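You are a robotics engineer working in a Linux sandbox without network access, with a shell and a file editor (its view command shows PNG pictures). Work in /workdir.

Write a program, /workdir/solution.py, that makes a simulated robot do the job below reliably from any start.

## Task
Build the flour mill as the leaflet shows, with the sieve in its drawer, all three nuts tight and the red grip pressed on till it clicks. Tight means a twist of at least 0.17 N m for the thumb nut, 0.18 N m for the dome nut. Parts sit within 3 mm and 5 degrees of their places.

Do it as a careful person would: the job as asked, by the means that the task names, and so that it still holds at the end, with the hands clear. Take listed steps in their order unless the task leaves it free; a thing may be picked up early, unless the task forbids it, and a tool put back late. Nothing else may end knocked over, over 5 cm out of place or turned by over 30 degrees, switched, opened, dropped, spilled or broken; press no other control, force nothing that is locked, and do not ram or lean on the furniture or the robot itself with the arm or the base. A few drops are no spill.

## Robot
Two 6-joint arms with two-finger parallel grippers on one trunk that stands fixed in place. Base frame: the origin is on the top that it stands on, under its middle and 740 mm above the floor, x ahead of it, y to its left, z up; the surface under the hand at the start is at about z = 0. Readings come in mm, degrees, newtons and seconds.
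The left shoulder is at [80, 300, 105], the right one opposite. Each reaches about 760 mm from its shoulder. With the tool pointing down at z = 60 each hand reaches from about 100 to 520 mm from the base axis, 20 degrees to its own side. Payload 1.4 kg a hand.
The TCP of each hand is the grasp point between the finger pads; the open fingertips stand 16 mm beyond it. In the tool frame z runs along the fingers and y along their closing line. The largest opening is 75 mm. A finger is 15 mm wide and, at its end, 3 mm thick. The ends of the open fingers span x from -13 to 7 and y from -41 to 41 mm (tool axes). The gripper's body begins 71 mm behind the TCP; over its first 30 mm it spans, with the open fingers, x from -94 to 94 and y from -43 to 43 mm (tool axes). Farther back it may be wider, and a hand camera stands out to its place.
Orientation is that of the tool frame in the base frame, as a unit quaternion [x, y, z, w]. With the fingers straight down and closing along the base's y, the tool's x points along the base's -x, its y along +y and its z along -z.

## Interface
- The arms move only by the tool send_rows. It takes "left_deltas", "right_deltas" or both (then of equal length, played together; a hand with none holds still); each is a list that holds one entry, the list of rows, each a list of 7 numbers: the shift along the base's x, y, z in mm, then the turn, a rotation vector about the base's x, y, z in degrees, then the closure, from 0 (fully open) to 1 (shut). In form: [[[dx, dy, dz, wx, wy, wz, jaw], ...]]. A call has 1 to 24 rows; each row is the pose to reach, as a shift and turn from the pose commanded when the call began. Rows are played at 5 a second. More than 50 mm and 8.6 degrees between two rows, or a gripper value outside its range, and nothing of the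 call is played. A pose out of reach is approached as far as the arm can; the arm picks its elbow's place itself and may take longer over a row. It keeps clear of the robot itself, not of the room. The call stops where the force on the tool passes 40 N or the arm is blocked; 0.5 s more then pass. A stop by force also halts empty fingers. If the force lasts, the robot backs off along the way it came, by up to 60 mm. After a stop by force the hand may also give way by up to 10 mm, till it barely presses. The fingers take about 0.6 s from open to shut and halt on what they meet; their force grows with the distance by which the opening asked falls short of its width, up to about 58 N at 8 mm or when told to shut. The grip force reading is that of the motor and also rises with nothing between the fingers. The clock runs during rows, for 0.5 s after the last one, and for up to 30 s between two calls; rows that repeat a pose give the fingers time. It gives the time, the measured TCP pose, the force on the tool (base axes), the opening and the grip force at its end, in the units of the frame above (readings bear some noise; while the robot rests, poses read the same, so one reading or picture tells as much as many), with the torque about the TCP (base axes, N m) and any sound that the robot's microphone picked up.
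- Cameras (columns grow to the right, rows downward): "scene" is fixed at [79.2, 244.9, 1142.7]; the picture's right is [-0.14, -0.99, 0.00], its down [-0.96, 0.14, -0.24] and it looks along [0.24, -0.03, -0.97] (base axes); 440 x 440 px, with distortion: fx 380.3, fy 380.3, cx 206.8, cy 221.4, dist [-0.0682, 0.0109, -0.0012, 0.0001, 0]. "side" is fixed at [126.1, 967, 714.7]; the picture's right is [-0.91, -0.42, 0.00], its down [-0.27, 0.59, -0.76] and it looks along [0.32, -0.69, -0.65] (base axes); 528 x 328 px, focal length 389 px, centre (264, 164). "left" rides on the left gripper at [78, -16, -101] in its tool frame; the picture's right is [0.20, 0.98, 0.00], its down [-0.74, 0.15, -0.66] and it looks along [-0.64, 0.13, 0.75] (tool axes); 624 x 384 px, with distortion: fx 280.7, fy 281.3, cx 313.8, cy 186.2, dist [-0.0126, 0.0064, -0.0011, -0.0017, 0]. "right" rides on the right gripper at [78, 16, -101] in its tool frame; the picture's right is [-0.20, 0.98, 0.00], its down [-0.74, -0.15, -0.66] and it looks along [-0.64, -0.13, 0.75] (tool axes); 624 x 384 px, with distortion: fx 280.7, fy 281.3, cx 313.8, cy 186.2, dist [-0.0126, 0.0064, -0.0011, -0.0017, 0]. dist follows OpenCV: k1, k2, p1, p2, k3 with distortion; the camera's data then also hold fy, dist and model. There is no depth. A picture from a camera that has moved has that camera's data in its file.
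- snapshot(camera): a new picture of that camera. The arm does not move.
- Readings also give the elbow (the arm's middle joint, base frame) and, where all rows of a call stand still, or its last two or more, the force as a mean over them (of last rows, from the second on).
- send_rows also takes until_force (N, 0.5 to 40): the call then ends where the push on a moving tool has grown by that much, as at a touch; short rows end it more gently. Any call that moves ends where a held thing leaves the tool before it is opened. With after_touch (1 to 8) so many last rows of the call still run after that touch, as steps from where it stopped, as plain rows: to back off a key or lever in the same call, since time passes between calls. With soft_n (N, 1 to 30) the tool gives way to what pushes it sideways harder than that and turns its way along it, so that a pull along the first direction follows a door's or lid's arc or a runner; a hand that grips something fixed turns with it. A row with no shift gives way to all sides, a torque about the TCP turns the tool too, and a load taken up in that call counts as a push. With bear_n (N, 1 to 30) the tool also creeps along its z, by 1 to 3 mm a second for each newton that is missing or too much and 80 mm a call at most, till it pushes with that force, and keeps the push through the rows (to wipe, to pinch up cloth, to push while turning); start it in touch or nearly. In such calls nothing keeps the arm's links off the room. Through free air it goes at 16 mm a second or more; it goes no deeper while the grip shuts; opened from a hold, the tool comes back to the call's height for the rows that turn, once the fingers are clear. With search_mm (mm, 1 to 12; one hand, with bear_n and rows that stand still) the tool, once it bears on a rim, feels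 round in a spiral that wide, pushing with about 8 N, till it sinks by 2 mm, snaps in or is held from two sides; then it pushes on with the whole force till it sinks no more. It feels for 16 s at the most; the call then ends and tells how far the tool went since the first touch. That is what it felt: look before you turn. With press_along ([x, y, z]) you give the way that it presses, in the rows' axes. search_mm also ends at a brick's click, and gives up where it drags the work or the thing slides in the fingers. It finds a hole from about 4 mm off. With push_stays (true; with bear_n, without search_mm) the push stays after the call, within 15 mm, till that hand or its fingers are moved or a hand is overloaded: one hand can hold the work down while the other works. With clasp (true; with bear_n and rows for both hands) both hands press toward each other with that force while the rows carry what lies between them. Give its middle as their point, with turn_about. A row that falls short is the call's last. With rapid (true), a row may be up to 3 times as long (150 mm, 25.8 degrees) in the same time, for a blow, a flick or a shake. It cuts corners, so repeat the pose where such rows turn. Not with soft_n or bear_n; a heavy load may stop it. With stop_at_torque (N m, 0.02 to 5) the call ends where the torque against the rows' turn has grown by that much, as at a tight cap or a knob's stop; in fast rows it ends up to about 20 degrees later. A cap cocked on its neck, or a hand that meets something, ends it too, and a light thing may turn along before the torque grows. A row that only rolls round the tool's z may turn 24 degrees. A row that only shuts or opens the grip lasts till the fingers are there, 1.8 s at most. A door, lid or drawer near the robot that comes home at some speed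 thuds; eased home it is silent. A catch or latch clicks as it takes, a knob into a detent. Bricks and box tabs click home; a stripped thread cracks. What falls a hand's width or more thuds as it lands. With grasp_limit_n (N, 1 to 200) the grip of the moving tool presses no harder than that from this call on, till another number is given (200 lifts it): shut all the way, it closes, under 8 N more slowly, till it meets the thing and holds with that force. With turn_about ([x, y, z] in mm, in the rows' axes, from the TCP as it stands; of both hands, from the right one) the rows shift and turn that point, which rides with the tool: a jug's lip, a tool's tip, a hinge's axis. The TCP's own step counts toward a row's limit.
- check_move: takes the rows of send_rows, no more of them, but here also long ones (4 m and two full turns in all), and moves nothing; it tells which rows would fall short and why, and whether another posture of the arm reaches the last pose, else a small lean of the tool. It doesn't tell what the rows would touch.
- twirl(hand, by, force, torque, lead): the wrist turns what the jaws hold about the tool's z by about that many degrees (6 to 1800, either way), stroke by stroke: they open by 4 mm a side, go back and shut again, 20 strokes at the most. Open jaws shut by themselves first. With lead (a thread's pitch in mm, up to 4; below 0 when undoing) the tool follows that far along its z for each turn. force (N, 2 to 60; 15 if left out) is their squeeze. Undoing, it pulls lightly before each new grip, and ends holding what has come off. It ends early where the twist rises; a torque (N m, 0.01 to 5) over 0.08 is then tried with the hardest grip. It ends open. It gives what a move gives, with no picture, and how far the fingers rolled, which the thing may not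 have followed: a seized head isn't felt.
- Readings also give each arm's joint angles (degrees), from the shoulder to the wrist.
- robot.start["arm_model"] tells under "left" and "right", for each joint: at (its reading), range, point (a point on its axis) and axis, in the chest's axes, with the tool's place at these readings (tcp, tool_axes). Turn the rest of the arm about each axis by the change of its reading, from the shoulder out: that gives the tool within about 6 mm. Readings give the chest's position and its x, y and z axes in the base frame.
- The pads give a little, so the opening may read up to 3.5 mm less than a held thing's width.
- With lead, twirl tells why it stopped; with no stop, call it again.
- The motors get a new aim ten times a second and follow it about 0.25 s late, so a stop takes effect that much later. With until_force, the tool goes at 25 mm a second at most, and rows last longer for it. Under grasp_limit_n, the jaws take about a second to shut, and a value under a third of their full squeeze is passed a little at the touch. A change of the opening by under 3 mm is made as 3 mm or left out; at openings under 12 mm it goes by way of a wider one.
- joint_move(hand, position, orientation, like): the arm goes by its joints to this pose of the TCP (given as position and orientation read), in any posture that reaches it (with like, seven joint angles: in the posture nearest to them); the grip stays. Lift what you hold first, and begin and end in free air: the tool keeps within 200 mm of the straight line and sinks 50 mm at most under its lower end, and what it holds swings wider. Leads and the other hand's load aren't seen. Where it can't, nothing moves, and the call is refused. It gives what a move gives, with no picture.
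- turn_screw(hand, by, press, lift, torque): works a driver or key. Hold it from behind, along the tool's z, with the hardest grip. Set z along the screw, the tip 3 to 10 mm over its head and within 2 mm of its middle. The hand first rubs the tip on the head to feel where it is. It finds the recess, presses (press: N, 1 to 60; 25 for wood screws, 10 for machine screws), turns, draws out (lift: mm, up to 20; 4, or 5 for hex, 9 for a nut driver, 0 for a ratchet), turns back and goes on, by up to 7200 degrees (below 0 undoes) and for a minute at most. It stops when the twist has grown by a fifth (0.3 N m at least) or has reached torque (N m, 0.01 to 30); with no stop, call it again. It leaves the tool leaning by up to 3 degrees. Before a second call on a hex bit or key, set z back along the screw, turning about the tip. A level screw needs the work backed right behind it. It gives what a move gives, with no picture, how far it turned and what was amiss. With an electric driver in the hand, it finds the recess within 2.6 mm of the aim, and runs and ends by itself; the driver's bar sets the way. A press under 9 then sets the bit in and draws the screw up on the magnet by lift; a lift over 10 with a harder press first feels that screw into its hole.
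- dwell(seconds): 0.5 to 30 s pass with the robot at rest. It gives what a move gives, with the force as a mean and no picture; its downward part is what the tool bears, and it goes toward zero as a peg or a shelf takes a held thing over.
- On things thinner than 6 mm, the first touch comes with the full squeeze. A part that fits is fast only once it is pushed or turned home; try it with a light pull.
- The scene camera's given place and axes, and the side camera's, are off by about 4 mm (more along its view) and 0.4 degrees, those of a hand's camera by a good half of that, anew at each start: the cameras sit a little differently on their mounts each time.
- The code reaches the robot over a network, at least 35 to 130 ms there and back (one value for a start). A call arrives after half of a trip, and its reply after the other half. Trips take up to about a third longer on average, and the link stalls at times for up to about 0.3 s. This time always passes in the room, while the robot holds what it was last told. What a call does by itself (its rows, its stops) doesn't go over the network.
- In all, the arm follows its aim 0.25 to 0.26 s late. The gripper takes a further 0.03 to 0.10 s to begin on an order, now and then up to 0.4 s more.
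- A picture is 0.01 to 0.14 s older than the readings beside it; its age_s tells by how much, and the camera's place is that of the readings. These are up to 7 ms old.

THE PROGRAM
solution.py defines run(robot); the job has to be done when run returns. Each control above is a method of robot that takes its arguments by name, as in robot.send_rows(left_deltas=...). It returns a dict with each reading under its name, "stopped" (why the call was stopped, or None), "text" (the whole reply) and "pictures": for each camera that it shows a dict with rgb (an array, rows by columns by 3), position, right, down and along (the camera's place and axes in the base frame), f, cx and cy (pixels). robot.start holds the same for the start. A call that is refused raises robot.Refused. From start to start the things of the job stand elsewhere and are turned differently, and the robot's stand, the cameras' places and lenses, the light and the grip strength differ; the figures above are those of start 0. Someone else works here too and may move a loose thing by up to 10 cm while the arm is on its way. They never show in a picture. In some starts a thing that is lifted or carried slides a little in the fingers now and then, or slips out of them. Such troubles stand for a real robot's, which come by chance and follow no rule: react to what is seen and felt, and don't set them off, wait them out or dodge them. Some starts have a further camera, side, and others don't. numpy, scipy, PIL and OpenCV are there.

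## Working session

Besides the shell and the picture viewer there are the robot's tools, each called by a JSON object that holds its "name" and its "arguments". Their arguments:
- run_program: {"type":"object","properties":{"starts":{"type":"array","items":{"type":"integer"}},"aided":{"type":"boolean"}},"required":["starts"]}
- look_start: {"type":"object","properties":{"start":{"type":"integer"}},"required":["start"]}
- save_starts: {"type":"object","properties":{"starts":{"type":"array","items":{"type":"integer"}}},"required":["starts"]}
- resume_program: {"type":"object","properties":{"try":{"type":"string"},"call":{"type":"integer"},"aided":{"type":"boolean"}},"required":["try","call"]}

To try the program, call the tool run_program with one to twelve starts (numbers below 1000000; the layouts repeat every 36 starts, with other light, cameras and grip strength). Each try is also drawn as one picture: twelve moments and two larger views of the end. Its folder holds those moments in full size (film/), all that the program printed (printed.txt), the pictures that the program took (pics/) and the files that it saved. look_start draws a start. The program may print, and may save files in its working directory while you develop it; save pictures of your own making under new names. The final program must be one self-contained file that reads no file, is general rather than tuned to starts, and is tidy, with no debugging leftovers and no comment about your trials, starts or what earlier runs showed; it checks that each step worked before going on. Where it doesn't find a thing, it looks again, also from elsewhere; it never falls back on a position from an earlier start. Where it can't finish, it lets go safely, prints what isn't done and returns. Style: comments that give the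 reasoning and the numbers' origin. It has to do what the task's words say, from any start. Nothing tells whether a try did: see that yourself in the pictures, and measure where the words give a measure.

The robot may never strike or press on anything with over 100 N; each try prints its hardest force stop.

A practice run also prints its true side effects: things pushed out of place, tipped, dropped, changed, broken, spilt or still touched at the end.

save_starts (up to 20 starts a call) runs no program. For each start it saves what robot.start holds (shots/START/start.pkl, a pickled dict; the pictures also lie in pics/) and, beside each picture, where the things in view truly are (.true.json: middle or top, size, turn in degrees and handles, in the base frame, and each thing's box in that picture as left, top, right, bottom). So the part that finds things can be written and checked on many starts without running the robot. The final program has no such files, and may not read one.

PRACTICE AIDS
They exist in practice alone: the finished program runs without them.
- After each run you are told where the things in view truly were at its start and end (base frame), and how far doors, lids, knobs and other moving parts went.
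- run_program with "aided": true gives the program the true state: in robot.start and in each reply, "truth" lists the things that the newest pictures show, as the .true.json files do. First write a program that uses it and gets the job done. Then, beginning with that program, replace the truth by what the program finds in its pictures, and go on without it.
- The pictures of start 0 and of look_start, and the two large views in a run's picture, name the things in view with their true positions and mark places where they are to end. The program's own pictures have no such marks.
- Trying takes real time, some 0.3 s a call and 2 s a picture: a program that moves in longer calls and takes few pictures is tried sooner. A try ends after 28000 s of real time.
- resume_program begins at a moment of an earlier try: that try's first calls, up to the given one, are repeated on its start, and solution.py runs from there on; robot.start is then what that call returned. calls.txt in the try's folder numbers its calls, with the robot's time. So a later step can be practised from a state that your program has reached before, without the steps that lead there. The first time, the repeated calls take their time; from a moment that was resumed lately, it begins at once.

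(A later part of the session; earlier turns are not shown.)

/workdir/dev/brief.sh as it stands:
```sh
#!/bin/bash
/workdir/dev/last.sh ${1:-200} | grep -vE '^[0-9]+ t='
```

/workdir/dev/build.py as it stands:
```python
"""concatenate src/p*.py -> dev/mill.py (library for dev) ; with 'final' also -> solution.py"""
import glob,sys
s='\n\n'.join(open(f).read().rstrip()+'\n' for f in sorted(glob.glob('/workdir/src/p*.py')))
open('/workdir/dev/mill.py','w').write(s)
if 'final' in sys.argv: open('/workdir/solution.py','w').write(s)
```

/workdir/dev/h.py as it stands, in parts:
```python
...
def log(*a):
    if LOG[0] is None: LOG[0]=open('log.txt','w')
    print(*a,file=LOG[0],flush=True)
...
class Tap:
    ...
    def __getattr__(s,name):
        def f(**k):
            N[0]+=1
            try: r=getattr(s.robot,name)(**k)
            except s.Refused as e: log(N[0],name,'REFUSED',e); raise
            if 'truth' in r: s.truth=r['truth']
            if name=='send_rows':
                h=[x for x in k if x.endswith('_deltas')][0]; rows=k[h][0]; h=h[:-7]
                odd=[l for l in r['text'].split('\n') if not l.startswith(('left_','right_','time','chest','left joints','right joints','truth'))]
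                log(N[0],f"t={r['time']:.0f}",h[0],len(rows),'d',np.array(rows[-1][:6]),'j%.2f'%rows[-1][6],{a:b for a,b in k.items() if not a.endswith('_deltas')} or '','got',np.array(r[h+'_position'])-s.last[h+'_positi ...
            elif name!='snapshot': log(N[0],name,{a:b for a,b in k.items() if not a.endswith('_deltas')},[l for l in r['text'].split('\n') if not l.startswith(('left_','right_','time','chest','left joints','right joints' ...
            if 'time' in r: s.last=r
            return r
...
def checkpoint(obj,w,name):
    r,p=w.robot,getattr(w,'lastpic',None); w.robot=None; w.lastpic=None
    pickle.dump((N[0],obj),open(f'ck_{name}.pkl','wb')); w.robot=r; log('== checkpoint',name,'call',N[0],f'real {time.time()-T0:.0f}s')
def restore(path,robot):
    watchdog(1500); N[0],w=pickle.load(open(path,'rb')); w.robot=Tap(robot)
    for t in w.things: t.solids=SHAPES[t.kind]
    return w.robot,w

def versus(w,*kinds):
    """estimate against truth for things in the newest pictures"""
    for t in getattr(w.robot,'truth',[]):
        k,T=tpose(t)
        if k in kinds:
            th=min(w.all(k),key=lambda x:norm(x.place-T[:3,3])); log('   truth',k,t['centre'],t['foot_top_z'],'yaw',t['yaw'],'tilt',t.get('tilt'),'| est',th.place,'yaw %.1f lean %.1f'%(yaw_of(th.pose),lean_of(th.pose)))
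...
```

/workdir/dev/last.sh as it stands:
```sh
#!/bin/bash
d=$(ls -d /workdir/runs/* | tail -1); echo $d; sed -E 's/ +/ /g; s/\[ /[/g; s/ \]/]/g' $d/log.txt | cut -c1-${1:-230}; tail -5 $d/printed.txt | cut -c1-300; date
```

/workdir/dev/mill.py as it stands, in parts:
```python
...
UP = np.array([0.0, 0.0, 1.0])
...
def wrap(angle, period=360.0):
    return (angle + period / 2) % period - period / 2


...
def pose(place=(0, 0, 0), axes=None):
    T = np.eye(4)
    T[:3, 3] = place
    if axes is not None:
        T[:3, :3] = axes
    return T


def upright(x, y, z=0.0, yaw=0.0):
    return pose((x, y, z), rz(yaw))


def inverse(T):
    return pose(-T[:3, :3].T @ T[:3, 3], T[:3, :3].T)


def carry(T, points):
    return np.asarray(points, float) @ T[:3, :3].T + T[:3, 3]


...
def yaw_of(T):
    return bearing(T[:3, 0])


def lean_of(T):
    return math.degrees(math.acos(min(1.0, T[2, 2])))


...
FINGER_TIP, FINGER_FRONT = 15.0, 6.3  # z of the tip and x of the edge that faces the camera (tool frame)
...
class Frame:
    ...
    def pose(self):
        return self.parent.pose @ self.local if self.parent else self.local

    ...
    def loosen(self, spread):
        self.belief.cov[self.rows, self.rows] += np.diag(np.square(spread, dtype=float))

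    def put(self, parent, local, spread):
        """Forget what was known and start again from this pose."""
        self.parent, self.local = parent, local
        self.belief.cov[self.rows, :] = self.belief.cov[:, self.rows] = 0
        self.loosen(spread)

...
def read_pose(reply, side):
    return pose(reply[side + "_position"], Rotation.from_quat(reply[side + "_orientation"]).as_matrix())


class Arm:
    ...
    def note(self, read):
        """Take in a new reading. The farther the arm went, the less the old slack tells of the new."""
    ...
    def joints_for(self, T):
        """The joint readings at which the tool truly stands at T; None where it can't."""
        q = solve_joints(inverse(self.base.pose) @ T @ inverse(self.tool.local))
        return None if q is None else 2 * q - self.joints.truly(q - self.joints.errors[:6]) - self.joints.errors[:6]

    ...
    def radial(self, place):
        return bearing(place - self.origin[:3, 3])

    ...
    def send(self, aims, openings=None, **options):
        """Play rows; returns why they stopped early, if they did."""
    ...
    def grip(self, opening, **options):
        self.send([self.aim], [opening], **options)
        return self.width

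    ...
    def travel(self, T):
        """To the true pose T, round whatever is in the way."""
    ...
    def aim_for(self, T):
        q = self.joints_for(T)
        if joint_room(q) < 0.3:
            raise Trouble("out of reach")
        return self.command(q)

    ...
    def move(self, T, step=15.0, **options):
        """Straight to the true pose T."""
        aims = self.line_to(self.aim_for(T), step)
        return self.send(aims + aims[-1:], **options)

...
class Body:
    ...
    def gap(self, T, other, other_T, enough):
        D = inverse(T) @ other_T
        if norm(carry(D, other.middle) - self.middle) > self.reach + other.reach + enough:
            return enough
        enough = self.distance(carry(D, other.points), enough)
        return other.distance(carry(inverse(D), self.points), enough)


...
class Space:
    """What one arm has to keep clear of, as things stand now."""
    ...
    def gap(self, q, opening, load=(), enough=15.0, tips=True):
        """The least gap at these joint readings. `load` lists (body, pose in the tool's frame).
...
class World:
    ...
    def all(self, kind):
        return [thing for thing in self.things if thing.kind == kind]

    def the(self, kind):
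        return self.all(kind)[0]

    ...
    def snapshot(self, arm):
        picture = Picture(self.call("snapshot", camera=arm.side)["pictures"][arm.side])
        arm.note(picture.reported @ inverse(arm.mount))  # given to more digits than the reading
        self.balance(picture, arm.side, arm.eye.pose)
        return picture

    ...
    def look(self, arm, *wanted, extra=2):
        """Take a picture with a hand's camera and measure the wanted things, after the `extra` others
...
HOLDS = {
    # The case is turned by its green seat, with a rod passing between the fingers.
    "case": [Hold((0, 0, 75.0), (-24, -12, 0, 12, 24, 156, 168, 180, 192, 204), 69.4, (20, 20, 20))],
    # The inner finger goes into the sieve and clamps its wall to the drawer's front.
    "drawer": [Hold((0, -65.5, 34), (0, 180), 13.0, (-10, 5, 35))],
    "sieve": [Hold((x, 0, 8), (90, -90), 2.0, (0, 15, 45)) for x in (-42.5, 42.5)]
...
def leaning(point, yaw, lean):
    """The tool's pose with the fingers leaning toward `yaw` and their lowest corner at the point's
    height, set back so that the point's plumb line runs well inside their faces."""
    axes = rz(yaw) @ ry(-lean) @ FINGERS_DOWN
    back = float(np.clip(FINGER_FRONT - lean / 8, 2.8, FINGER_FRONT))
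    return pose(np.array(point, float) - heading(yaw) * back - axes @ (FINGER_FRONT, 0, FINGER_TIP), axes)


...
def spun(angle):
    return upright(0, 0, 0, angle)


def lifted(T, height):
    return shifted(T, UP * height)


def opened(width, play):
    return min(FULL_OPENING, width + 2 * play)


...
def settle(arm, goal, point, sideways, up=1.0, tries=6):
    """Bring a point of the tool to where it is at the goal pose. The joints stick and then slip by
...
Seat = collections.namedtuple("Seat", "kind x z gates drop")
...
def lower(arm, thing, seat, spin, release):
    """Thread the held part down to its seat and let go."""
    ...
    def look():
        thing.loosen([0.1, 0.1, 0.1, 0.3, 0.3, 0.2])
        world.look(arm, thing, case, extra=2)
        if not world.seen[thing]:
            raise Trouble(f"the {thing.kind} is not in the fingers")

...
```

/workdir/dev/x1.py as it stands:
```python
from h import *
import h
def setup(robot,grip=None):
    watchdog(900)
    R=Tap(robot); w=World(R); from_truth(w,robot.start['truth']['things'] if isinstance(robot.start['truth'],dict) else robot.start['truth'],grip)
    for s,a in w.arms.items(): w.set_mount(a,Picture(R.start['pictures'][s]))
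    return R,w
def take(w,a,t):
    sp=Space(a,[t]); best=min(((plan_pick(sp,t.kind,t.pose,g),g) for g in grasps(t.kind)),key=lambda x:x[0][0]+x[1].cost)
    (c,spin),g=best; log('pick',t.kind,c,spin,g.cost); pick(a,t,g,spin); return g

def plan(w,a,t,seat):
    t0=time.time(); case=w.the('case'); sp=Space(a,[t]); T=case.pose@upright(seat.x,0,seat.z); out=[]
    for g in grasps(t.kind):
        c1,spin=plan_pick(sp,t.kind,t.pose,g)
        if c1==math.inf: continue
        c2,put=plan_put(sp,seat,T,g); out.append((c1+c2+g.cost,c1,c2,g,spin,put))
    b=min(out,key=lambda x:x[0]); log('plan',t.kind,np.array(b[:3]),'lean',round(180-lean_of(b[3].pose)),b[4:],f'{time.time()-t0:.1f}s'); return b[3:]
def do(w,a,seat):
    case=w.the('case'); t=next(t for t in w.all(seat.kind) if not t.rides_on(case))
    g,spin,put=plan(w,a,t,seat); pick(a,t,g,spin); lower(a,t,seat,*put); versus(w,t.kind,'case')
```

```bash
cd /workdir; cat > src/p85_screw.py <<'EOF'
# ----------------------------------------------------------------------------
# Nuts. The hand can't point straight down at the top of the mill, so the whole
# arm swings the leaning fingers about the thread, stroke by stroke.
# ----------------------------------------------------------------------------

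STROKE_STEP = 5  # degrees between two poses of a stroke
NUT_HOLD = 3.5  # the fingertips stay this far over the nut's foot, clear of what it is screwed down on


def plan_stroke(space, kind, T):
    """The lean and the spins, falling, of the longest stroke round a nut at T."""
    best = (None, [])
    opening = opened(HOLDS[kind][0].width, 5)
    facing = round(space.arm.radial(T[:3, 3]) - yaw_of(T))
    for lean in (30, 25, 35, 40, 45):
        grasp, run = leaning((0, 0, NUT_HOLD), 0, lean), []
        for spin in range(facing + 80, facing - 85, -STROKE_STEP):
            qs = [space.arm.joints_for(lifted(T @ spun(spin) @ grasp, h)) for h in (-8, 0, 12)]
            fine = min(map(joint_room, qs)) > 5 and space.gap(qs[2], opening, enough=8) > 5
            run = run + [spin] if fine else []
            if len(run) > len(best[1]):
                best = (grasp, run)
    return best


def screw_down(arm, nut, seat_z, torque):
    world = arm.world
    case = world.the("case")
    x = nut.local[0, 3].round()
    nut.put(case, upright(x, 0, nut.local[2, 3]), [0, 0, 1, 0, 0, 0])
    grasp, stroke = plan_stroke(Space(arm, [nut]), nut.kind, nut.pose)
    world.note("stroke", round(180 - lean_of(grasp)), stroke[0], stroke[-1])
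    width = HOLDS[nut.kind][0].width

    def goal(spin, height=0.0):
        return lifted(nut.pose @ spun(spin) @ grasp, height)

    arm.grip(opened(width, 5))
    arm.travel(goal(stroke[0], 30))
    world.look(arm, nut)
    arm.move(goal(stroke[0]), step=8)
    for n in range(40):
        world.look(arm, nut, extra=2)
        settle(arm, goal(stroke[0]), (FINGER_FRONT, 0, FINGER_TIP), 1.8, 1.2, tries=3)
        world.note("grip", carry(inverse(nut.pose @ spun(stroke[0])), carry(arm.pose @ inverse(grasp), (0, 0, 0))), "z", round(nut.local[2, 3], 2))
        arm.grip(0)
        stopped = arm.send([arm.aim_for(goal(s, -6 if n < 2 else -1)) for s in stroke + stroke[-1:]], stop_at_torque=torque)
        at = wrap(yaw_of(inverse(nut.pose) @ arm.pose @ inverse(grasp)))
        world.note("turned to", round(at), stopped, arm.torque)
        arm.send([arm.aim_for(goal(at))])
        arm.grip(opened(width, 5))
        nut.loosen([0, 0, 0.3, 0, 0, 0])
        yield stopped
        arm.send([arm.aim_for(goal(s)) for s in stroke[::-1] + stroke[:1] if s > at])
EOF
python dev/build.py
cat > solution.py <<'EOF'
import sys; sys.path.insert(0,'/workdir/dev')
from x1 import *
def run(robot):
    R,w=restore('/workdir/runs/020_start0/ck_held.pkl',robot); a=w.arms['left']; case=w.the('case')
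    t=a.held
    lower(a,t,Seat('thumb nut',56,162,(170,),0),45,0); versus(w,'thumb nut')
    k=0
    for stopped in screw_down(a,t,156,0.2):
        R.snapshot(camera='left'); versus(w,'thumb nut','case'); k+=bool(stopped)
        if k>=3: break
    checkpoint(w,w,'tight')
EOF
```

```text
(no output)
```

{"name": "resume_program", "arguments": {"try": "020_start0", "call": 304, "aided": true}}

```text
start 0: the program ran to its end; ended at 742 s after 180 calls; force stops 0; side effects: none; picture: runs/021_start0/film.png
truly, at the start (base frame, mm): mill case middle [398.0, 226.0, 85.0], turned -91.0 degrees; flour drawer middle [185.0, 432.0, 24.0], turned 13.0 degrees; flour sieve middle [353.0, 386.0, 10.0], turned 175.0 degrees; mill shaft middle [480.0, 94.0, 72.0], turned -89.0 degrees; grinding cone middle [227.0, 244.0, 13.0], turned 120.0 degrees; grinding ring middle [264.0, 83.0, 14.0], turned 20.0 degrees; mill hopper middle [476.0, -16.0, 23.0], turned -91.0 degrees; pillar middle [368.0, 91.0, 41.0], turned -89.0 degrees; pillar middle [424.0, 93.0, 41.0], turned -89.0 degrees; bridge bar middle [390.0, 584.0, 5.0], turned 3.0 degrees; bearing bush middle [154.0, 114.0, 9.0], turned 124.0 degrees; copper spacer middle [450.0, -101.0, 5.0], turned -49.0 degrees; crank middle [607.0, 546.0, 12.0], turned 104.0 degrees; thumb nut middle [309.0, 2.0, 6.0], turned -82.0 degrees; thumb nut middle [372.0, -57.0, 6.0], turned -23.0 degrees; dome nut middle [208.0, -104.0, 12.0], turned -16.0 degrees
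truly, at the end (base frame, mm): mill case middle [377.0, 239.0, 85.0], turned -52.0 degrees; flour drawer middle [185.0, 432.0, 24.0], turned 13.0 degrees; flour sieve middle [345.0, 395.0, 10.0], turned 172.0 degrees; mill shaft middle [377.0, 239.0, 132.0], turned -66.0 degrees; grinding cone middle [377.0, 239.0, 100.0], turned 111.0 degrees; grinding ring middle [377.0, 239.0, 88.0], turned 115.0 degrees; mill hopper middle [378.0, 239.0, 117.0], turned -81.0 degrees; pillar middle [411.0, 194.0, 110.0], turned -79.0 degrees; pillar middle [343.0, 283.0, 110.0], turned -84.0 degrees; bridge bar middle [377.0, 238.0, 151.0], turned -52.0 degrees; bearing bush middle [154.0, 114.0, 9.0], turned 124.0 degrees; copper spacer middle [450.0, -101.0, 5.0], turned -49.0 degrees; crank middle [607.0, 546.0, 12.0], turned 104.0 degrees; thumb nut middle [411.0, 194.0, 162.0], turned -55.0 degrees; thumb nut middle [372.0, -57.0, 6.0], turned -23.0 degrees; dome nut middle [208.0, -104.0, 12.0], turned -16.0 degrees
```

```bash
cd /workdir; dev/brief.sh 170 | grep -v 'truth case' | cut -c1-170 | head -150
```

```text
/workdir/runs/021_start0
306 look 1.0s case n31 e0.60 f-1.00 s3 d1.4 | bridge n286 e0.63 f0.55 s7 d1.2 | pillar n28 e0.90 f0.30 s0 d0.2 | thumb nut n102 e0.77 f0.64 s9 d2.0
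308 look 0.9s bridge n332 e0.60 f0.65 s3 d0.4 | hopper n86 e0.70 f0.34 s16 d0.7 | thumb nut n95 e0.79 f0.65 s7 d1.8
 * aligned [-0.1 0.6 2.4 0.3 -0.4 -0.1]
 * sank to [0.6 0.5 -6.9 0.1 -0.6 -0.2]
315 look 1.2s bridge n339 e0.53 f0.58 s18 d2.3 | hopper n93 e0.72 f0.31 s13 d1.1 | thumb nut n92 e0.73 f0.58 s5 d1.5
 * end [0. 0.4 0.1 -0. 0.1 0.3]
318 look 1.1s bridge n294 e0.57 f0.60 s6 d0.8 | hopper n81 e0.73 f0.29 s13 d0.8 | thumb nut WIDE n121 e0.71 f0.67 s4 d1.1
 * seated [0.1 -0. 0. -0.3 2. -0.]
 truth thumb nut [411.0, 194.0, 168.0] [162.0, 174.0] yaw -23.0 tilt 0 | est [410.9 194.5 162.] yaw -7.4 lean 2.0
 truth thumb nut [372.0, -57.0, 6.0] [0.0, 12.0] yaw -23.0 tilt 0 | est [371.8 -57.3 0.] yaw -23.0 lean 0.0
 * stroke 35 106 -34
322 look 1.1s case n78 e0.59 f0.66 s2 d1.5 | bridge n310 e0.63 f0.63 s7 d0.7 | thumb nut WIDE n116 e0.78 f0.60 s2 d0.5
324 look 1.1s case n277 e0.66 f0.71 s3 d1.0 | bridge n326 e0.63 f0.71 s2 d0.6 | thumb nut n126 e0.73 f0.70 s3 d0.4
 * grip [0.1 0.2 1.3] z 162.42
 * turned to -33 None [0. 0.1 0.1]
 truth thumb nut [411.0, 194.0, 167.0] [161.0, 173.0] yaw -158.0 tilt 0 | est [410.6 194.5 162.4] yaw -52.3 lean 2.1
 truth thumb nut [372.0, -57.0, 6.0] [0.0, 12.0] yaw -23.0 tilt 0 | est [371.8 -57.4 0.] yaw -23.0 lean 0.0
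336 look 1.5s case n256 e0.62 f0.73 s3 d1.8 | bridge n331 e0.61 f0.69 s3 d0.3 | thumb nut n127 e0.78 f0.74 s1 d0.5
 * grip [-0.7 0.2 0.1] z 162.18
 * turned to -33 None [0.2 0.2 0.1]
 truth thumb nut [411.0, 194.0, 167.0] [161.0, 173.0] yaw 59.0 tilt 0 | est [410.7 194.5 162.2] yaw -52.3 lean 2.0
 truth thumb nut [372.0, -57.0, 6.0] [0.0, 12.0] yaw -23.0 tilt 0 | est [371.8 -57.4 0.] yaw -23.0 lean 0.0
346 look 1.0s case n263 e0.62 f0.67 s2 d1.4 | bridge n328 e0.62 f0.65 s3 d0.3 | thumb nut n127 e0.74 f0.74 s1 d0.5
 * grip [0.9 0. 0.1] z 161.85
 * turned to -34 None [-0.1 -0.2 0.1]
 truth thumb nut [411.0, 194.0, 167.0] [161.0, 173.0] yaw -86.0 tilt 0 | est [410.7 194.5 161.9] yaw -52.3 lean 2.0
 truth thumb nut [372.0, -57.0, 6.0] [0.0, 12.0] yaw -23.0 tilt 0 | est [371.8 -57.4 0.] yaw -23.0 lean 0.0
355 look 0.9s case n254 e0.63 f0.73 s1 d1.0 | bridge n326 e0.62 f0.64 s2 d0.2 | thumb nut n127 e0.76 f0.74 s3 d0.6
 * grip [1.2 0.7 0.8] z 161.45
 * turned to -34 None [0. -0.1 0.1]
 truth thumb nut [411.0, 194.0, 166.0] [160.0, 172.0] yaw 130.0 tilt 0 | est [410.7 194.5 161.5] yaw -52.3 lean 2.0
 truth thumb nut [372.0, -57.0, 6.0] [0.0, 12.0] yaw -23.0 tilt 0 | est [371.8 -57.4 0.] yaw -23.0 lean 0.0
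364 look 1.0s case n264 e0.63 f0.68 s1 d0.7 | bridge n324 e0.65 f0.66 s2 d0.1 | thumb nut n127 e0.78 f0.71 s3 d0.8
 * grip [0.9 0. 0.1] z 161.03
 * turned to -34 None [-0. -0.1 0.1]
 truth thumb nut [411.0, 194.0, 166.0] [160.0, 172.0] yaw -14.0 tilt 0 | est [410.7 194.5 161.] yaw -52.3 lean 2.0
 truth thumb nut [372.0, -57.0, 6.0] [0.0, 12.0] yaw -23.0 tilt 0 | est [371.8 -57.4 0.] yaw -23.0 lean 0.0
373 look 1.0s case n276 e0.63 f0.69 s1 d0.8 | bridge n321 e0.66 f0.67 s2 d0.3 | thumb nut n125 e0.76 f0.74 s2 d0.6
 * grip [-0.9 -0.4 0.2] z 160.61
 * turned to -34 None [0.1 0.1 0.1]
 truth thumb nut [411.0, 194.0, 165.0] [159.0, 171.0] yaw -157.0 tilt 0 | est [410.7 194.5 160.6] yaw -52.3 lean 2.0
 truth thumb nut [372.0, -57.0, 6.0] [0.0, 12.0] yaw -23.0 tilt 0 | est [371.8 -57.4 0.] yaw -23.0 lean 0.0
382 look 1.0s case n273 e0.63 f0.71 s1 d0.8 | bridge n323 e0.65 f0.70 s2 d0.2 | thumb nut n127 e0.74 f0.72 s2 d0.8
 * grip [-0.2 0.3 -0.] z 160.25
 * turned to -33 None [0.1 0.1 0.]
 truth thumb nut [411.0, 194.0, 165.0] [159.0, 171.0] yaw 58.0 tilt 0 | est [410.7 194.5 160.3] yaw -52.3 lean 2.0
 truth thumb nut [372.0, -57.0, 6.0] [0.0, 12.0] yaw -23.0 tilt 0 | est [371.8 -57.4 0.] yaw -23.0 lean 0.0
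391 look 1.3s case n271 e0.64 f0.70 s1 d0.9 | bridge n324 e0.63 f0.65 s2 d0.2 | thumb nut n127 e0.72 f0.73 s2 d0.5
 * grip [0.8 -0. 0.3] z 159.87
 * turned to -33 None [0.1 0.1 0.]
 truth thumb nut [411.0, 194.0, 165.0] [159.0, 171.0] yaw -85.0 tilt 0 | est [410.7 194.5 159.9] yaw -52.3 lean 2.0
 truth thumb nut [372.0, -57.0, 6.0] [0.0, 12.0] yaw -23.0 tilt 0 | est [371.8 -57.4 0.] yaw -23.0 lean 0.0
400 look 1.0s case n289 e0.65 f0.66 s1 d0.7 | bridge n320 e0.63 f0.64 s2 d0.3 | thumb nut n125 e0.73 f0.73 s2 d0.8
 * grip [-0.6 -0.7 -0.1] z 159.45
 * turned to -33 None [0.1 0.1 0.1]
 truth thumb nut [411.0, 194.0, 164.0] [158.0, 170.0] yaw 131.0 tilt 0 | est [410.7 194.5 159.5] yaw -52.3 lean 2.0
 truth thumb nut [372.0, -57.0, 6.0] [0.0, 12.0] yaw -23.0 tilt 0 | est [371.8 -57.4 0.] yaw -23.0 lean 0.0
409 look 1.4s case n281 e0.65 f0.72 s1 d0.7 | bridge n322 e0.63 f0.65 s2 d0.3 | thumb nut n125 e0.71 f0.73 s3 d0.9
 * grip [-0.4 0.5 1.] z 158.97
 * turned to -33 None [-0. 0.1 0.1]
 truth thumb nut [411.0, 194.0, 164.0] [158.0, 170.0] yaw -13.0 tilt 0 | est [410.7 194.5 159.] yaw -52.3 lean 2.0
 truth thumb nut [372.0, -57.0, 6.0] [0.0, 12.0] yaw -23.0 tilt 0 | est [371.8 -57.4 0.] yaw -23.0 lean 0.0
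418 look 1.5s case n286 e0.63 f0.67 s0 d0.4 | bridge n324 e0.63 f0.66 s3 d0.3 | thumb nut n127 e0.73 f0.73 s2 d0.8
 * grip [0.2 -0.5 0.1] z 158.53
 * turned to -34 None [0.1 -0.2 0.1]
 truth thumb nut [411.0, 194.0, 163.0] [157.0, 169.0] yaw -158.0 tilt 0 | est [410.7 194.5 158.5] yaw -52.3 lean 2.0
 truth thumb nut [372.0, -57.0, 6.0] [0.0, 12.0] yaw -23.0 tilt 0 | est [371.8 -57.4 0.] yaw -23.0 lean 0.0
427 look 1.3s case n287 e0.65 f0.72 s1 d0.6 | bridge n323 e0.64 f0.67 s2 d0.3 | thumb nut n126 e0.71 f0.71 s3 d1.0
 * grip [0.5 -0.7 0.4] z 158.18
 * turned to -34 None [0. -0.3 0.]
 truth thumb nut [411.0, 194.0, 163.0] [157.0, 169.0] yaw 58.0 tilt 0 | est [410.7 194.5 158.2] yaw -52.3 lean 2.0
 truth thumb nut [372.0, -57.0, 6.0] [0.0, 12.0] yaw -23.0 tilt 0 | est [371.8 -57.4 0.] yaw -23.0 lean 0.0
436 look 1.2s case n302 e0.64 f0.68 s2 d1.0 | bridge n322 e0.63 f0.69 s2 d0.1 | thumb nut n127 e0.69 f0.71 s3 d0.8
 * grip [0.4 -0.4 -0.1] z 157.73
 * turned to -33 None [0. -0. 0.1]
 truth thumb nut [411.0, 194.0, 163.0] [157.0, 169.0] yaw -85.0 tilt 0 | est [410.7 194.5 157.7] yaw -52.3 lean 2.0
 truth thumb nut [372.0, -57.0, 6.0] [0.0, 12.0] yaw -23.0 tilt 0 | est [371.8 -57.4 0.] yaw -23.0 lean 0.0
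445 look 1.4s case n304 e0.64 f0.66 s1 d0.7 | bridge n323 e0.63 f0.62 s2 d0.3 | thumb nut n127 e0.70 f0.73 s2 d0.7
 * grip [0.6 0.2 0.9] z 157.36
 * turned to -34 None [0.2 0. 0.1]
 truth thumb nut [411.0, 194.0, 162.0] [156.0, 168.0] yaw 130.0 tilt 0 | est [410.7 194.5 157.4] yaw -52.3 lean 2.0
 truth thumb nut [372.0, -57.0, 6.0] [0.0, 12.0] yaw -23.0 tilt 0 | est [371.8 -57.4 0.] yaw -23.0 lean 0.0
454 look 1.0s case n300 e0.64 f0.67 s1 d0.6 | bridge n329 e0.61 f0.69 s2 d0.3 | thumb nut n124 e0.69 f0.73 s2 d0.9
 * grip [1. -0.5 0.6] z 157.05
 * turned to -33 None [0. 0. 0.]
 truth thumb nut [411.0, 194.0, 162.0] [156.0, 168.0] yaw -13.0 tilt 0 | est [410.7 194.5 157.1] yaw -52.3 lean 2.0
 truth thumb nut [372.0, -57.0, 6.0] [0.0, 12.0] yaw -23.0 tilt 0 | est [371.8 -57.4 0.] yaw -23.0 lean 0.0
463 look 1.3s case n312 e0.64 f0.73 s1 d0.4 | bridge n322 e0.63 f0.69 s2 d0.5 | thumb nut n123 e0.67 f0.72 s3 d0.9
 * grip [-0.2 -0.4 0.2] z 156.58
 * turned to -1 stopped in row 23 (left hand): the held thing left the tool; the commanded pose is now the measured one [0. 0. 0.]
 truth thumb nut [411.0, 194.0, 162.0] [156.0, 168.0] yaw -55.0 tilt 0 | est [410.7 194.5 156.6] yaw -52.3 lean 1.9
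 truth thumb nut [372.0, -57.0, 6.0] [0.0, 12.0] yaw -23.0 tilt 0 | est [371.8 -57.4 0.] yaw -23.0 lean 0.0
470 look 1.6s case n320 e0.62 f0.72 s2 d0.8 | bridge n321 e0.61 f0.70 s3 d0.4 | thumb nut n122 e0.70 f0.71 s2 d0.6
 * grip [-1.3 -0. 0.7] z 156.38
 * turned to 105 stopped in row 3 (left hand): the torque grew by the amount asked; the commanded pose is now the measured one [-0.2 -0.1 -0.1]
 truth thumb nut [411.0, 194.0, 162.0] [156.0, 168.0] yaw -55.0 tilt 0 | est [410.7 194.5 156.4] yaw -52.3 lean 1.9
 truth thumb nut [372.0, -57.0, 6.0] [0.0, 12.0] yaw -23.0 tilt 0 | est [371.8 -57.4 0.] yaw -23.0 lean 0.0
479 look 0.9s case n305 e0.64 f0.68 s1 d0.6 | bridge n323 e0.63 f0.68 s2 d0.2 | thumb nut n121 e0.69 f0.71 s1 d0.6
 * grip [0. 1.4 0.5] z 156.34
 * turned to 105 stopped in row 3 (left hand): the torque grew by the amount asked; the commanded pose is now the measured one [-0.1 -0. -0.1]
 truth thumb nut [411.0, 194.0, 162.0] [156.0, 168.0] yaw -55.0 tilt 0 | est [410.7 194.6 156.3] yaw -52.3 lean 1.9
 truth thumb nut [372.0, -57.0, 6.0] [0.0, 12.0] yaw -23.0 tilt 0 | est [371.8 -57.4 0.] yaw -23.0 lean 0.0
== checkpoint tight call 484 real 300s
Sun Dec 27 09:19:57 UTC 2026
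```

```bash
cd /workdir; dev/last.sh 330 | sed -n '/^454 look/,$p' | grep -v truth
```

```text
454 look 1.0s case n300 e0.64 f0.67 s1 d0.6 | bridge n329 e0.61 f0.69 s2 d0.3 | thumb nut n124 e0.69 f0.73 s2 d0.9
 * grip [1. -0.5 0.6] z 157.05
455 t=698 l 1 d [0. 0. 0. 0. 0. 0.] j1.00 got [-0.3 -0.1 0.2] [0.2 -0.1 0.4] z 178.5 w 23.0 58.0 F [-1.6 1.5 -0.2] M [0.02, 0.02, -0.01] 
456 t=704 l 24 d [-5.2 12.8 0.9 3. -6.3 -115.] j1.00 {'stop_at_torque': 0.2} got [-4.8 12.4 2.1] [4.1 -6.5 -115.2] z 180.6 w 22.8 57.4 F [-3.3 -0.6 0.1] M [0.09, -0.13, 0.1] 
457 t=706 l 6 d [1.9 2.7 -2. 0.6 -1.1 -24.8] j1.00 {'stop_at_torque': 0.2} got [1.8 2.1 -2.] [0.9 -0.9 -24.] z 178.6 w 22.8 57.8 F [-1.5 -0.3 -0.5] M [0.03, 0.03, 0.03] 
 * turned to -33 None [0. 0. 0.]
458 t=706 l 1 d [0.1 -0.1 1. 0. 0.1 0.6] j1.00 got [-0.1 -0.4 0.] [0. 0. 0.] z 178.6 w 22.8 58.3 F [-3.8 -0.1 -0.5] M [-0.07, -0.25, -0.01] 
459 t=708 l 1 d [0. 0. 0. 0. 0. 0.] j0.55 got [0. 0.2 -0.2] [-0. 0.2 -0.1] z 178.4 w 33.8 0.0 F [-2.6 -0.5 -1.6] M [-0.04, -0.01, 0.0] 
461 t=713 l 24 d [1.1 -14.9 1.5 -3. 6.3 119.1] j0.55 got [0.9 -14.2 0.6] [-3.7 6.6 119.2] z 179.0 w 33.8 0.1 F [1.2 0. 0.3] M [-0.08, -0.05, -0.1] 
462 t=715 l 5 d [2.1 -0.6 -1.7 -0.4 1.2 20.] j0.55 got [1.5 -0.6 -1.6] [-0.2 1.3 20.] z 177.4 w 33.8 0.1 F [-0.4 1.4 -0.9] M [0.01, 0.03, -0.06] 
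463 look 1.3s case n312 e0.64 f0.73 s1 d0.4 | bridge n322 e0.63 f0.69 s2 d0.5 | thumb nut n123 e0.67 f0.72 s3 d0.9
 * grip [-0.2 -0.4 0.2] z 156.58
464 t=716 l 1 d [0. 0. 0. 0. 0. 0.] j1.00 got [0.1 0.5 0.1] [0. 0. 0.] z 177.5 w 23.1 57.8 F [-0.5 0.4 0.1] M [0.08, 0.07, 0.06] 
465 t=722 l 24 d [-5. 13. 0.7 2.9 -6.1 -115.] j1.00 {'stop_at_torque': 0.2} got [6.6 6.1 14.3] [5.5 -10.2 -106.6] z 191.8 w 0.0 44.0 F [0.1 -0.7 0.] M [0.0, 0.01, 0.02] ['stopped in row 23 (left hand): the held thing left the tool; the commanded pose is now the measured one'] stopped in row 23 (left hand): the held thing left th
 * turned to -1 stopped in row 23 (left hand): the held thing left the tool; the commanded pose is now the measured one [0. 0. 0.]
466 t=723 l 1 d [-12.1 5.7 -12. 1.7 4.2 -0.2] j1.00 got [-3. 2.9 -2.] [0.6 0.9 -0.5] z 189.8 w 0.0 44.1 F [3.1 -1.5 4.3] M [-0.01, -0.11, 0.02] 
467 t=724 l 1 d [0. 0. 0. 0. 0. 0.] j0.55 got [-7.4 0.2 -2.1] [0.4 1.7 0.1] z 187.7 w 34.0 0.0 F [0.6 -0.7 1.5] M [-0.07, -0.05, -0.02] 
469 t=729 l 23 d [5.5 -11.8 -2.8 -2.7 5.8 107.] j0.55 got [2.3 -6.6 -12.1] [-4.6 8.3 107.1] z 175.6 w 34.0 0.0 F [-1.9 0.9 -0.4] M [-0.01, -0.02, -0.03] 
470 look 1.6s case n320 e0.62 f0.72 s2 d0.8 | bridge n321 e0.61 f0.70 s3 d0.4 | thumb nut n122 e0.70 f0.71 s2 d0.6
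471 t=731 l 2 d [1.5 -2.8 1.4 1. 0.5 -0.1] j0.55 got [0.6 -3.4 -0.2] [0.9 0.8 -0.] z 175.4 w 34.0 0.1 F [-1.3 1.2 -1.1] M [-0.02, -0.02, -0.02] 
472 t=732 l 2 d [1.1 0.8 1.3 0. -0. -0.] j0.55 got [0.4 -0.3 2.] [0.1 -0.1 -0.1] z 177.4 w 34.0 0.1 F [-0.7 1.3 -0.2] M [-0.04, 0.01, 0.0] 
 * grip [-1.3 -0. 0.7] z 156.38
473 t=733 l 1 d [0. 0. 0. 0. 0. 0.] j1.00 got [0.2 0.1 0.1] [0. 0. 0.] z 177.5 w 22.7 57.9 F [0.7 -0.5 0.5] M [0.01, 0.01, 0.0] 
474 t=734 l 24 d [-7.7 14.7 -1.6 1.8 -5.4 -115.1] j1.00 {'stop_at_torque': 0.2} got [0.4 1.1 0.] [-0.6 -0.7 -0.4] z 177.5 w 22.7 57.4 F [-2. 3.2 0.] M [-0.16, -0.15, -0.11] ['stopped in row 3 (left hand): the torque grew by the amount asked; the commanded pose is now the measured one'] stopped in row 3 (left hand): the torque gr
 * turned to 105 stopped in row 3 (left hand): the torque grew by the amount asked; the commanded pose is now the measured one [-0.2 -0.1 -0.1]
475 t=735 l 1 d [-0.1 -0.2 -0.7 0.6 0.3 -0.] j1.00 got [0.1 0.4 -0.2] [0.2 0.4 -0.] z 177.3 w 22.7 57.7 F [-4.6 3.8 -0.2] M [-0.13, -0.28, 0.04] 
476 t=736 l 1 d [0. 0. 0. 0. 0. 0.] j0.55 got [-1.2 -0.5 0.] [0.2 0.1 0.2] z 177.3 w 33.7 0.0 F [-0.2 0.8 -1.1] M [-0.01, 0.02, -0.05] 
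478 t=737 l 2 d [0. -0. -0. -0. 0. 0.5] j0.55 got [-0.2 0.7 0.1] [0.2 -0.2 0.2] z 177.4 w 33.7 0.0 F [-1.1 0.5 -1.4] M [-0.03, 0.02, -0.01] 
479 look 0.9s case n305 e0.64 f0.68 s1 d0.6 | bridge n323 e0.63 f0.68 s2 d0.2 | thumb nut n121 e0.69 f0.71 s1 d0.6
 * grip [0. 1.4 0.5] z 156.34
480 t=739 l 1 d [0. 0. 0. 0. 0. 0.] j1.00 got [1.3 -0.6 0.3] [-0.3 -0.1 0.5] z 177.7 w 22.7 58.3 F [-1. 0.8 -0.2] M [-0.04, -0.15, -0.1] 
481 t=740 l 24 d [-5.2 12.7 1.4 2.9 -6.1 -115.1] j1.00 {'stop_at_torque': 0.2} got [0. -0.3 0.] [0.1 -0.1 -1.3] z 177.7 w 22.7 58.0 F [-2. 4. 0.] M [-0.12, -0.03, -0.08] ['stopped in row 3 (left hand): the torque grew by the amount asked; the commanded pose is now the measured one'] stopped in row 3 (left hand): the torque grew 
 * turned to 105 stopped in row 3 (left hand): the torque grew by the amount asked; the commanded pose is now the measured one [-0.1 -0. -0.1]
482 t=741 l 1 d [0.1 0. -0.8 0.3 0.1 0.] j1.00 got [0. 0.2 0.2] [0. 0. 0.] z 177.9 w 22.7 58.3 F [0.3 -0.9 1.4] M [0.07, 0.12, 0.02] 
483 t=742 l 1 d [0. 0. 0. 0. 0. 0.] j0.55 got [0. 0. -0.1] [0. 0. 0.] z 177.8 w 33.7 0.0 F [1.2 -0.6 0.8] M [0.0, -0.03, -0.01] 
== checkpoint tight call 484 real 300s
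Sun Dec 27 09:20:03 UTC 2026
```

```bash
cd /workdir; cat >> dev/h.py <<'EOF'
def sync(w,robot):
    for s,a in w.arms.items():
        a.note(read_pose(robot.start,s)); a.aim=a.read; a.width=a.opening=robot.start[s+'_gripper_width']
def tr(w,name,near=None):
    L=[t for t in w.robot.truth if t['name']==name]
    return min(L,key=lambda t:-t['centre'][2]) if L else None
EOF
cat > solution.py <<'EOF'
import sys; sys.path.insert(0,'/workdir/dev')
from x1 import *
def run(robot):
    R,w=restore('/workdir/runs/021_start0/ck_tight.pkl',robot); a=w.arms['left']; case=w.the('case'); sync(w,robot); a.opening=0
    nut=[t for t in w.all('thumb nut') if t.parent][0]
    grasp=leaning((0,0,NUT_HOLD),0,35)
    goal=lambda s: nut.pose@spun(s)@grasp
    R.snapshot(camera='left'); log(tr(w,'thumb nut'))
    for s in range(102,20,-3):
        a.send([a.aim_for(goal(s))]*3)
        D=inverse(nut.pose)@a.pose@inverse(grasp); t=tr(w,'thumb nut')
        c=nut.place+UP*8; M=a.torque+np.cross(a.pose[:3,3]-c,a.force)/1000
        log('  >',s,'hand %.1f'%yaw_of(D),D[:3,3],'lean %.1f'%lean_of(D),'nut',t['yaw'],'M',np.round(M,2).tolist(),'w',a.width)
        if s%12==0: R.snapshot(camera='left')
EOF
```

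```text
(no output)
```

{"name": "resume_program", "arguments": {"try": "021_start0", "call": 464, "aided": true}}

```text
start 0: the program ran to its end; ended at 752 s after 36 calls; force stops 0; side effects: ml nut0 is still touched; picture: runs/022_start0/film.png
truly, at the start (base frame, mm): mill case middle [398.0, 226.0, 85.0], turned -91.0 degrees; flour drawer middle [185.0, 432.0, 24.0], turned 13.0 degrees; flour sieve middle [353.0, 386.0, 10.0], turned 175.0 degrees; mill shaft middle [480.0, 94.0, 72.0], turned -89.0 degrees; grinding cone middle [227.0, 244.0, 13.0], turned 120.0 degrees; grinding ring middle [264.0, 83.0, 14.0], turned 20.0 degrees; mill hopper middle [476.0, -16.0, 23.0], turned -91.0 degrees; pillar middle [368.0, 91.0, 41.0], turned -89.0 degrees; pillar middle [424.0, 93.0, 41.0], turned -89.0 degrees; bridge bar middle [390.0, 584.0, 5.0], turned 3.0 degrees; bearing bush middle [154.0, 114.0, 9.0], turned 124.0 degrees; copper spacer middle [450.0, -101.0, 5.0], turned -49.0 degrees; crank middle [607.0, 546.0, 12.0], turned 104.0 degrees; thumb nut middle [309.0, 2.0, 6.0], turned -82.0 degrees; thumb nut middle [372.0, -57.0, 6.0], turned -23.0 degrees; dome nut middle [208.0, -104.0, 12.0], turned -16.0 degrees
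truly, at the end (base frame, mm): mill case middle [377.0, 239.0, 85.0], turned -52.0 degrees; flour drawer middle [185.0, 432.0, 24.0], turned 13.0 degrees; flour sieve middle [345.0, 395.0, 10.0], turned 172.0 degrees; mill shaft middle [377.0, 239.0, 132.0], turned -66.0 degrees; grinding cone middle [376.0, 239.0, 100.0], turned 111.0 degrees; grinding ring middle [377.0, 239.0, 88.0], turned 115.0 degrees; mill hopper middle [378.0, 239.0, 117.0], turned -81.0 degrees; pillar middle [411.0, 194.0, 110.0], turned -79.0 degrees; pillar middle [343.0, 283.0, 110.0], turned -84.0 degrees; bridge bar middle [377.0, 239.0, 151.0], turned -53.0 degrees; bearing bush middle [154.0, 114.0, 9.0], turned 124.0 degrees; copper spacer middle [450.0, -101.0, 5.0], turned -49.0 degrees; crank middle [607.0, 546.0, 12.0], turned 104.0 degrees; thumb nut middle [411.0, 194.0, 162.0], turned -54.0 degrees; thumb nut middle [372.0, -57.0, 6.0], turned -23.0 degrees; dome nut middle [208.0, -104.0, 12.0], turned -16.0 degrees
```

```bash
cd /workdir; dev/brief.sh 270
```

```text
/workdir/runs/022_start0
{'name': 'thumb nut', 'centre': [411.0, 194.0, 162.0], 'size': [25.0, 24.0, 12.0], 'yaw': -13.0, 'tilt': 0, 'foot_top_z': [156.0, 168.0]}
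 > 102 hand 102.3 [-0.3 0.2 0.7] lean 0.4 nut -17.0 M [0.06, 0.06, 0.11] w 23.0
 > 99 hand 99.7 [-0.7 0.8 0.6] lean 0.3 nut -20.0 M [0.03, -0.0, 0.13] w 23.0
 > 96 hand 96.8 [-0.8 0.9 0.6] lean 0.4 nut -23.0 M [0.05, 0.05, 0.11] w 23.0
 > 93 hand 93.6 [-0.8 1. 0.9] lean 0.5 nut -27.0 M [0.25, 0.16, 0.13] w 23.0
 > 90 hand 90.9 [-0.8 1.1 0.9] lean 0.7 nut -29.0 M [0.08, 0.05, 0.15] w 23.0
 > 87 hand 88.0 [-0.8 1.1 0.8] lean 0.6 nut -32.0 M [0.06, 0.01, 0.17] w 23.0
 > 84 hand 84.9 [-0.9 1.1 0.7] lean 0.7 nut -36.0 M [0.27, 0.11, 0.19] w 23.0
 > 81 hand 82.2 [-0.9 1.1 0.8] lean 0.6 nut -38.0 M [0.25, 0.05, 0.14] w 23.0
 > 78 hand 79.3 [-0.9 1.1 0.7] lean 0.5 nut -41.0 M [0.41, 0.16, 0.31] w 23.0
 > 75 hand 76.8 [-1. 1. 0.9] lean 0.5 nut -44.0 M [0.02, 0.1, 0.25] w 23.0
 > 72 hand 74.0 [-1. 1. 0.8] lean 0.3 nut -46.0 M [0.0, 0.06, 0.31] w 23.0
 > 69 hand 71.2 [-1. 0.9 0.7] lean 0.2 nut -49.0 M [0.25, 0.12, 0.37] w 23.0
 > 66 hand 68.6 [-0.7 0.8 0.5] lean 0.4 nut -51.0 M [-0.02, 0.15, 0.47] w 23.1
 > 63 hand 65.5 [-0.7 0.8 0.6] lean 0.6 nut -52.0 M [0.04, 0.15, 0.43] w 23.3
 > 60 hand 62.9 [-0.6 0.7 0.6] lean 0.3 nut -53.0 M [0.08, 0.11, 0.45] w 23.4
 > 57 hand 59.4 [-0.1 1.5 0.8] lean 0.5 nut -53.0 M [0.04, 0.14, 0.37] w 23.6
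 > 54 hand 56.2 [0.1 2.1 0.8] lean 0.2 nut -53.0 M [0.15, 0.11, 0.28] w 23.8
 > 51 hand 52.5 [0.6 2. 0.7] lean 0.2 nut -53.0 M [0.38, 0.17, 0.31] w 23.8
 > 48 hand 49.1 [0.8 2. 0.6] lean 0.5 nut -53.0 M [0.22, 0.14, 0.2] w 23.6
 > 45 hand 45.7 [0.9 2.1 0.5] lean 0.7 nut -53.0 M [0.08, -0.01, 0.05] w 23.5
 > 42 hand 42.3 [1.5 2.6 0.6] lean 0.7 nut -53.0 M [0.13, 0.05, -0.01] w 23.2
 > 39 hand 39.4 [2. 2.6 0.6] lean 0.7 nut -53.0 M [0.22, 0.12, 0.03] w 23.0
 > 36 hand 37.0 [2.1 2.4 0.5] lean 0.5 nut -53.0 M [0.25, -0.04, 0.18] w 22.8
 > 33 hand 35.0 [2. 2.6 0.5] lean 0.6 nut -53.0 M [0.21, -0.07, 0.32] w 22.8
 > 30 hand 32.6 [2. 2.4 0.7] lean 0.6 nut -53.0 M [0.18, 0.15, 0.42] w 23.0
 > 27 hand 30.0 [1.7 2.2 0.7] lean 0.5 nut -54.0 M [0.13, -0.04, 0.51] w 23.2
 > 24 hand 26.6 [1.5 1.5 0.7] lean 0.7 nut -54.0 M [0.14, -0.06, 0.43] w 23.4
 > 21 hand 23.4 [1.4 1.4 0.8] lean 0.4 nut -54.0 M [0.23, -0.08, 0.51] w 23.6
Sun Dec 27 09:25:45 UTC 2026
```

```bash
cd /workdir; python - <<'EOF'
import re
s=open('dev/h.py').read()
s=s.replace("            N[0]+=1\n","            N[0]+=1; t0=time.time()\n").replace("""f"t={r['time']:.0f}",h[0]""","""f"t={r['time']:.1f} r{time.time()-t0:.1f}",h[0]""")
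open('dev/h.py','w').write(s)
EOF
cat > solution.py <<'EOF'
import sys; sys.path.insert(0,'/workdir/dev')
from x1 import *
def run(robot):
    R,w=restore('/workdir/runs/021_start0/ck_tight.pkl',robot); a=w.arms['left']; case=w.the('case'); sync(w,robot); a.opening=0
    nut=[t for t in w.all('thumb nut') if t.parent][0]
    grasp=leaning((0,0,NUT_HOLD),0,35)
    goal=lambda s: a.aim_for(nut.pose@spun(s)@grasp)
    t0=time.time(); R.snapshot(camera='left'); log('snap',time.time()-t0)
    def show(tag):
        D=inverse(nut.pose)@a.pose@inverse(grasp); t=tr(w,'thumb nut')
        c=nut.place+UP*8; M=a.torque+np.cross(a.pose[:3,3]-c,a.force)/1000
        log('  >',tag,'hand %.1f'%yaw_of(D),D[:3,3],'lean %.1f'%lean_of(D),'nut',t['yaw'],'M',np.round(M,2).tolist(),'w',a.width, tr(w,'mill case')['centre'],tr(w,'mill case')['yaw'])
        return yaw_of(D)
    def arc(s0,s1,step):
        n=max(1,round(abs(s1-s0)/step)); L=[goal(s0+(s1-s0)*k/n) for k in range(1,n+1)]; return L+L[-1:]
    def go(s0,s1,step,op,**k):
        L=[a.aim]+arc(s0,s1,step); st=a.send(L,[op]*len(L),rapid=True,**k); return show((op,step,k,bool(st)))
    at=105
    for step,tq in ((12,.1),(18,.1),(8,.1),(12,.15),(12,.06)):
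        at=go(at,-35,20,36); at=go(at,105,14,0)   # undo 140
        at=go(at,-35,20,36); at=go(at,60,14,0); at=go(at,105,20,36)  # undo 95
        at=go(at,-35,step,0,stop_at_torque=tq); at=go(at,105,20,36)
        at=go(at,-35,step,0,stop_at_torque=tq)
EOF
```

```text
(no output)
```

{"name": "resume_program", "arguments": {"try": "021_start0", "call": 464, "aided": true}}

```text
start 0: the program ran to its end; ended at 842 s after 41 calls; force stops 0; side effects: ml nut0 is still touched; picture: runs/023_start0/film.png
truly, at the start (base frame, mm): mill case middle [398.0, 226.0, 85.0], turned -91.0 degrees; flour drawer middle [185.0, 432.0, 24.0], turned 13.0 degrees; flour sieve middle [353.0, 386.0, 10.0], turned 175.0 degrees; mill shaft middle [480.0, 94.0, 72.0], turned -89.0 degrees; grinding cone middle [227.0, 244.0, 13.0], turned 120.0 degrees; grinding ring middle [264.0, 83.0, 14.0], turned 20.0 degrees; mill hopper middle [476.0, -16.0, 23.0], turned -91.0 degrees; pillar middle [368.0, 91.0, 41.0], turned -89.0 degrees; pillar middle [424.0, 93.0, 41.0], turned -89.0 degrees; bridge bar middle [390.0, 584.0, 5.0], turned 3.0 degrees; bearing bush middle [154.0, 114.0, 9.0], turned 124.0 degrees; copper spacer middle [450.0, -101.0, 5.0], turned -49.0 degrees; crank middle [607.0, 546.0, 12.0], turned 104.0 degrees; thumb nut middle [309.0, 2.0, 6.0], turned -82.0 degrees; thumb nut middle [372.0, -57.0, 6.0], turned -23.0 degrees; dome nut middle [208.0, -104.0, 12.0], turned -16.0 degrees
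truly, at the end (base frame, mm): mill case middle [377.0, 238.0, 85.0], turned -52.0 degrees; flour drawer middle [185.0, 432.0, 24.0], turned 13.0 degrees; flour sieve middle [345.0, 395.0, 10.0], turned 172.0 degrees; mill shaft middle [377.0, 238.0, 132.0], turned -65.0 degrees; grinding cone middle [376.0, 239.0, 100.0], turned 111.0 degrees; grinding ring middle [377.0, 239.0, 88.0], turned 115.0 degrees; mill hopper middle [378.0, 239.0, 117.0], turned -81.0 degrees; pillar middle [411.0, 194.0, 110.0], turned -79.0 degrees; pillar middle [342.0, 283.0, 110.0], turned -84.0 degrees; bridge bar middle [377.0, 238.0, 151.0], turned -52.0 degrees; bearing bush middle [154.0, 114.0, 9.0], turned 124.0 degrees; copper spacer middle [450.0, -101.0, 5.0], turned -49.0 degrees; crank middle [607.0, 546.0, 12.0], turned 104.0 degrees; thumb nut middle [411.0, 194.0, 162.0], turned -17.0 degrees; thumb nut middle [372.0, -57.0, 6.0], turned -23.0 degrees; dome nut middle [208.0, -104.0, 12.0], turned -16.0 degrees
```

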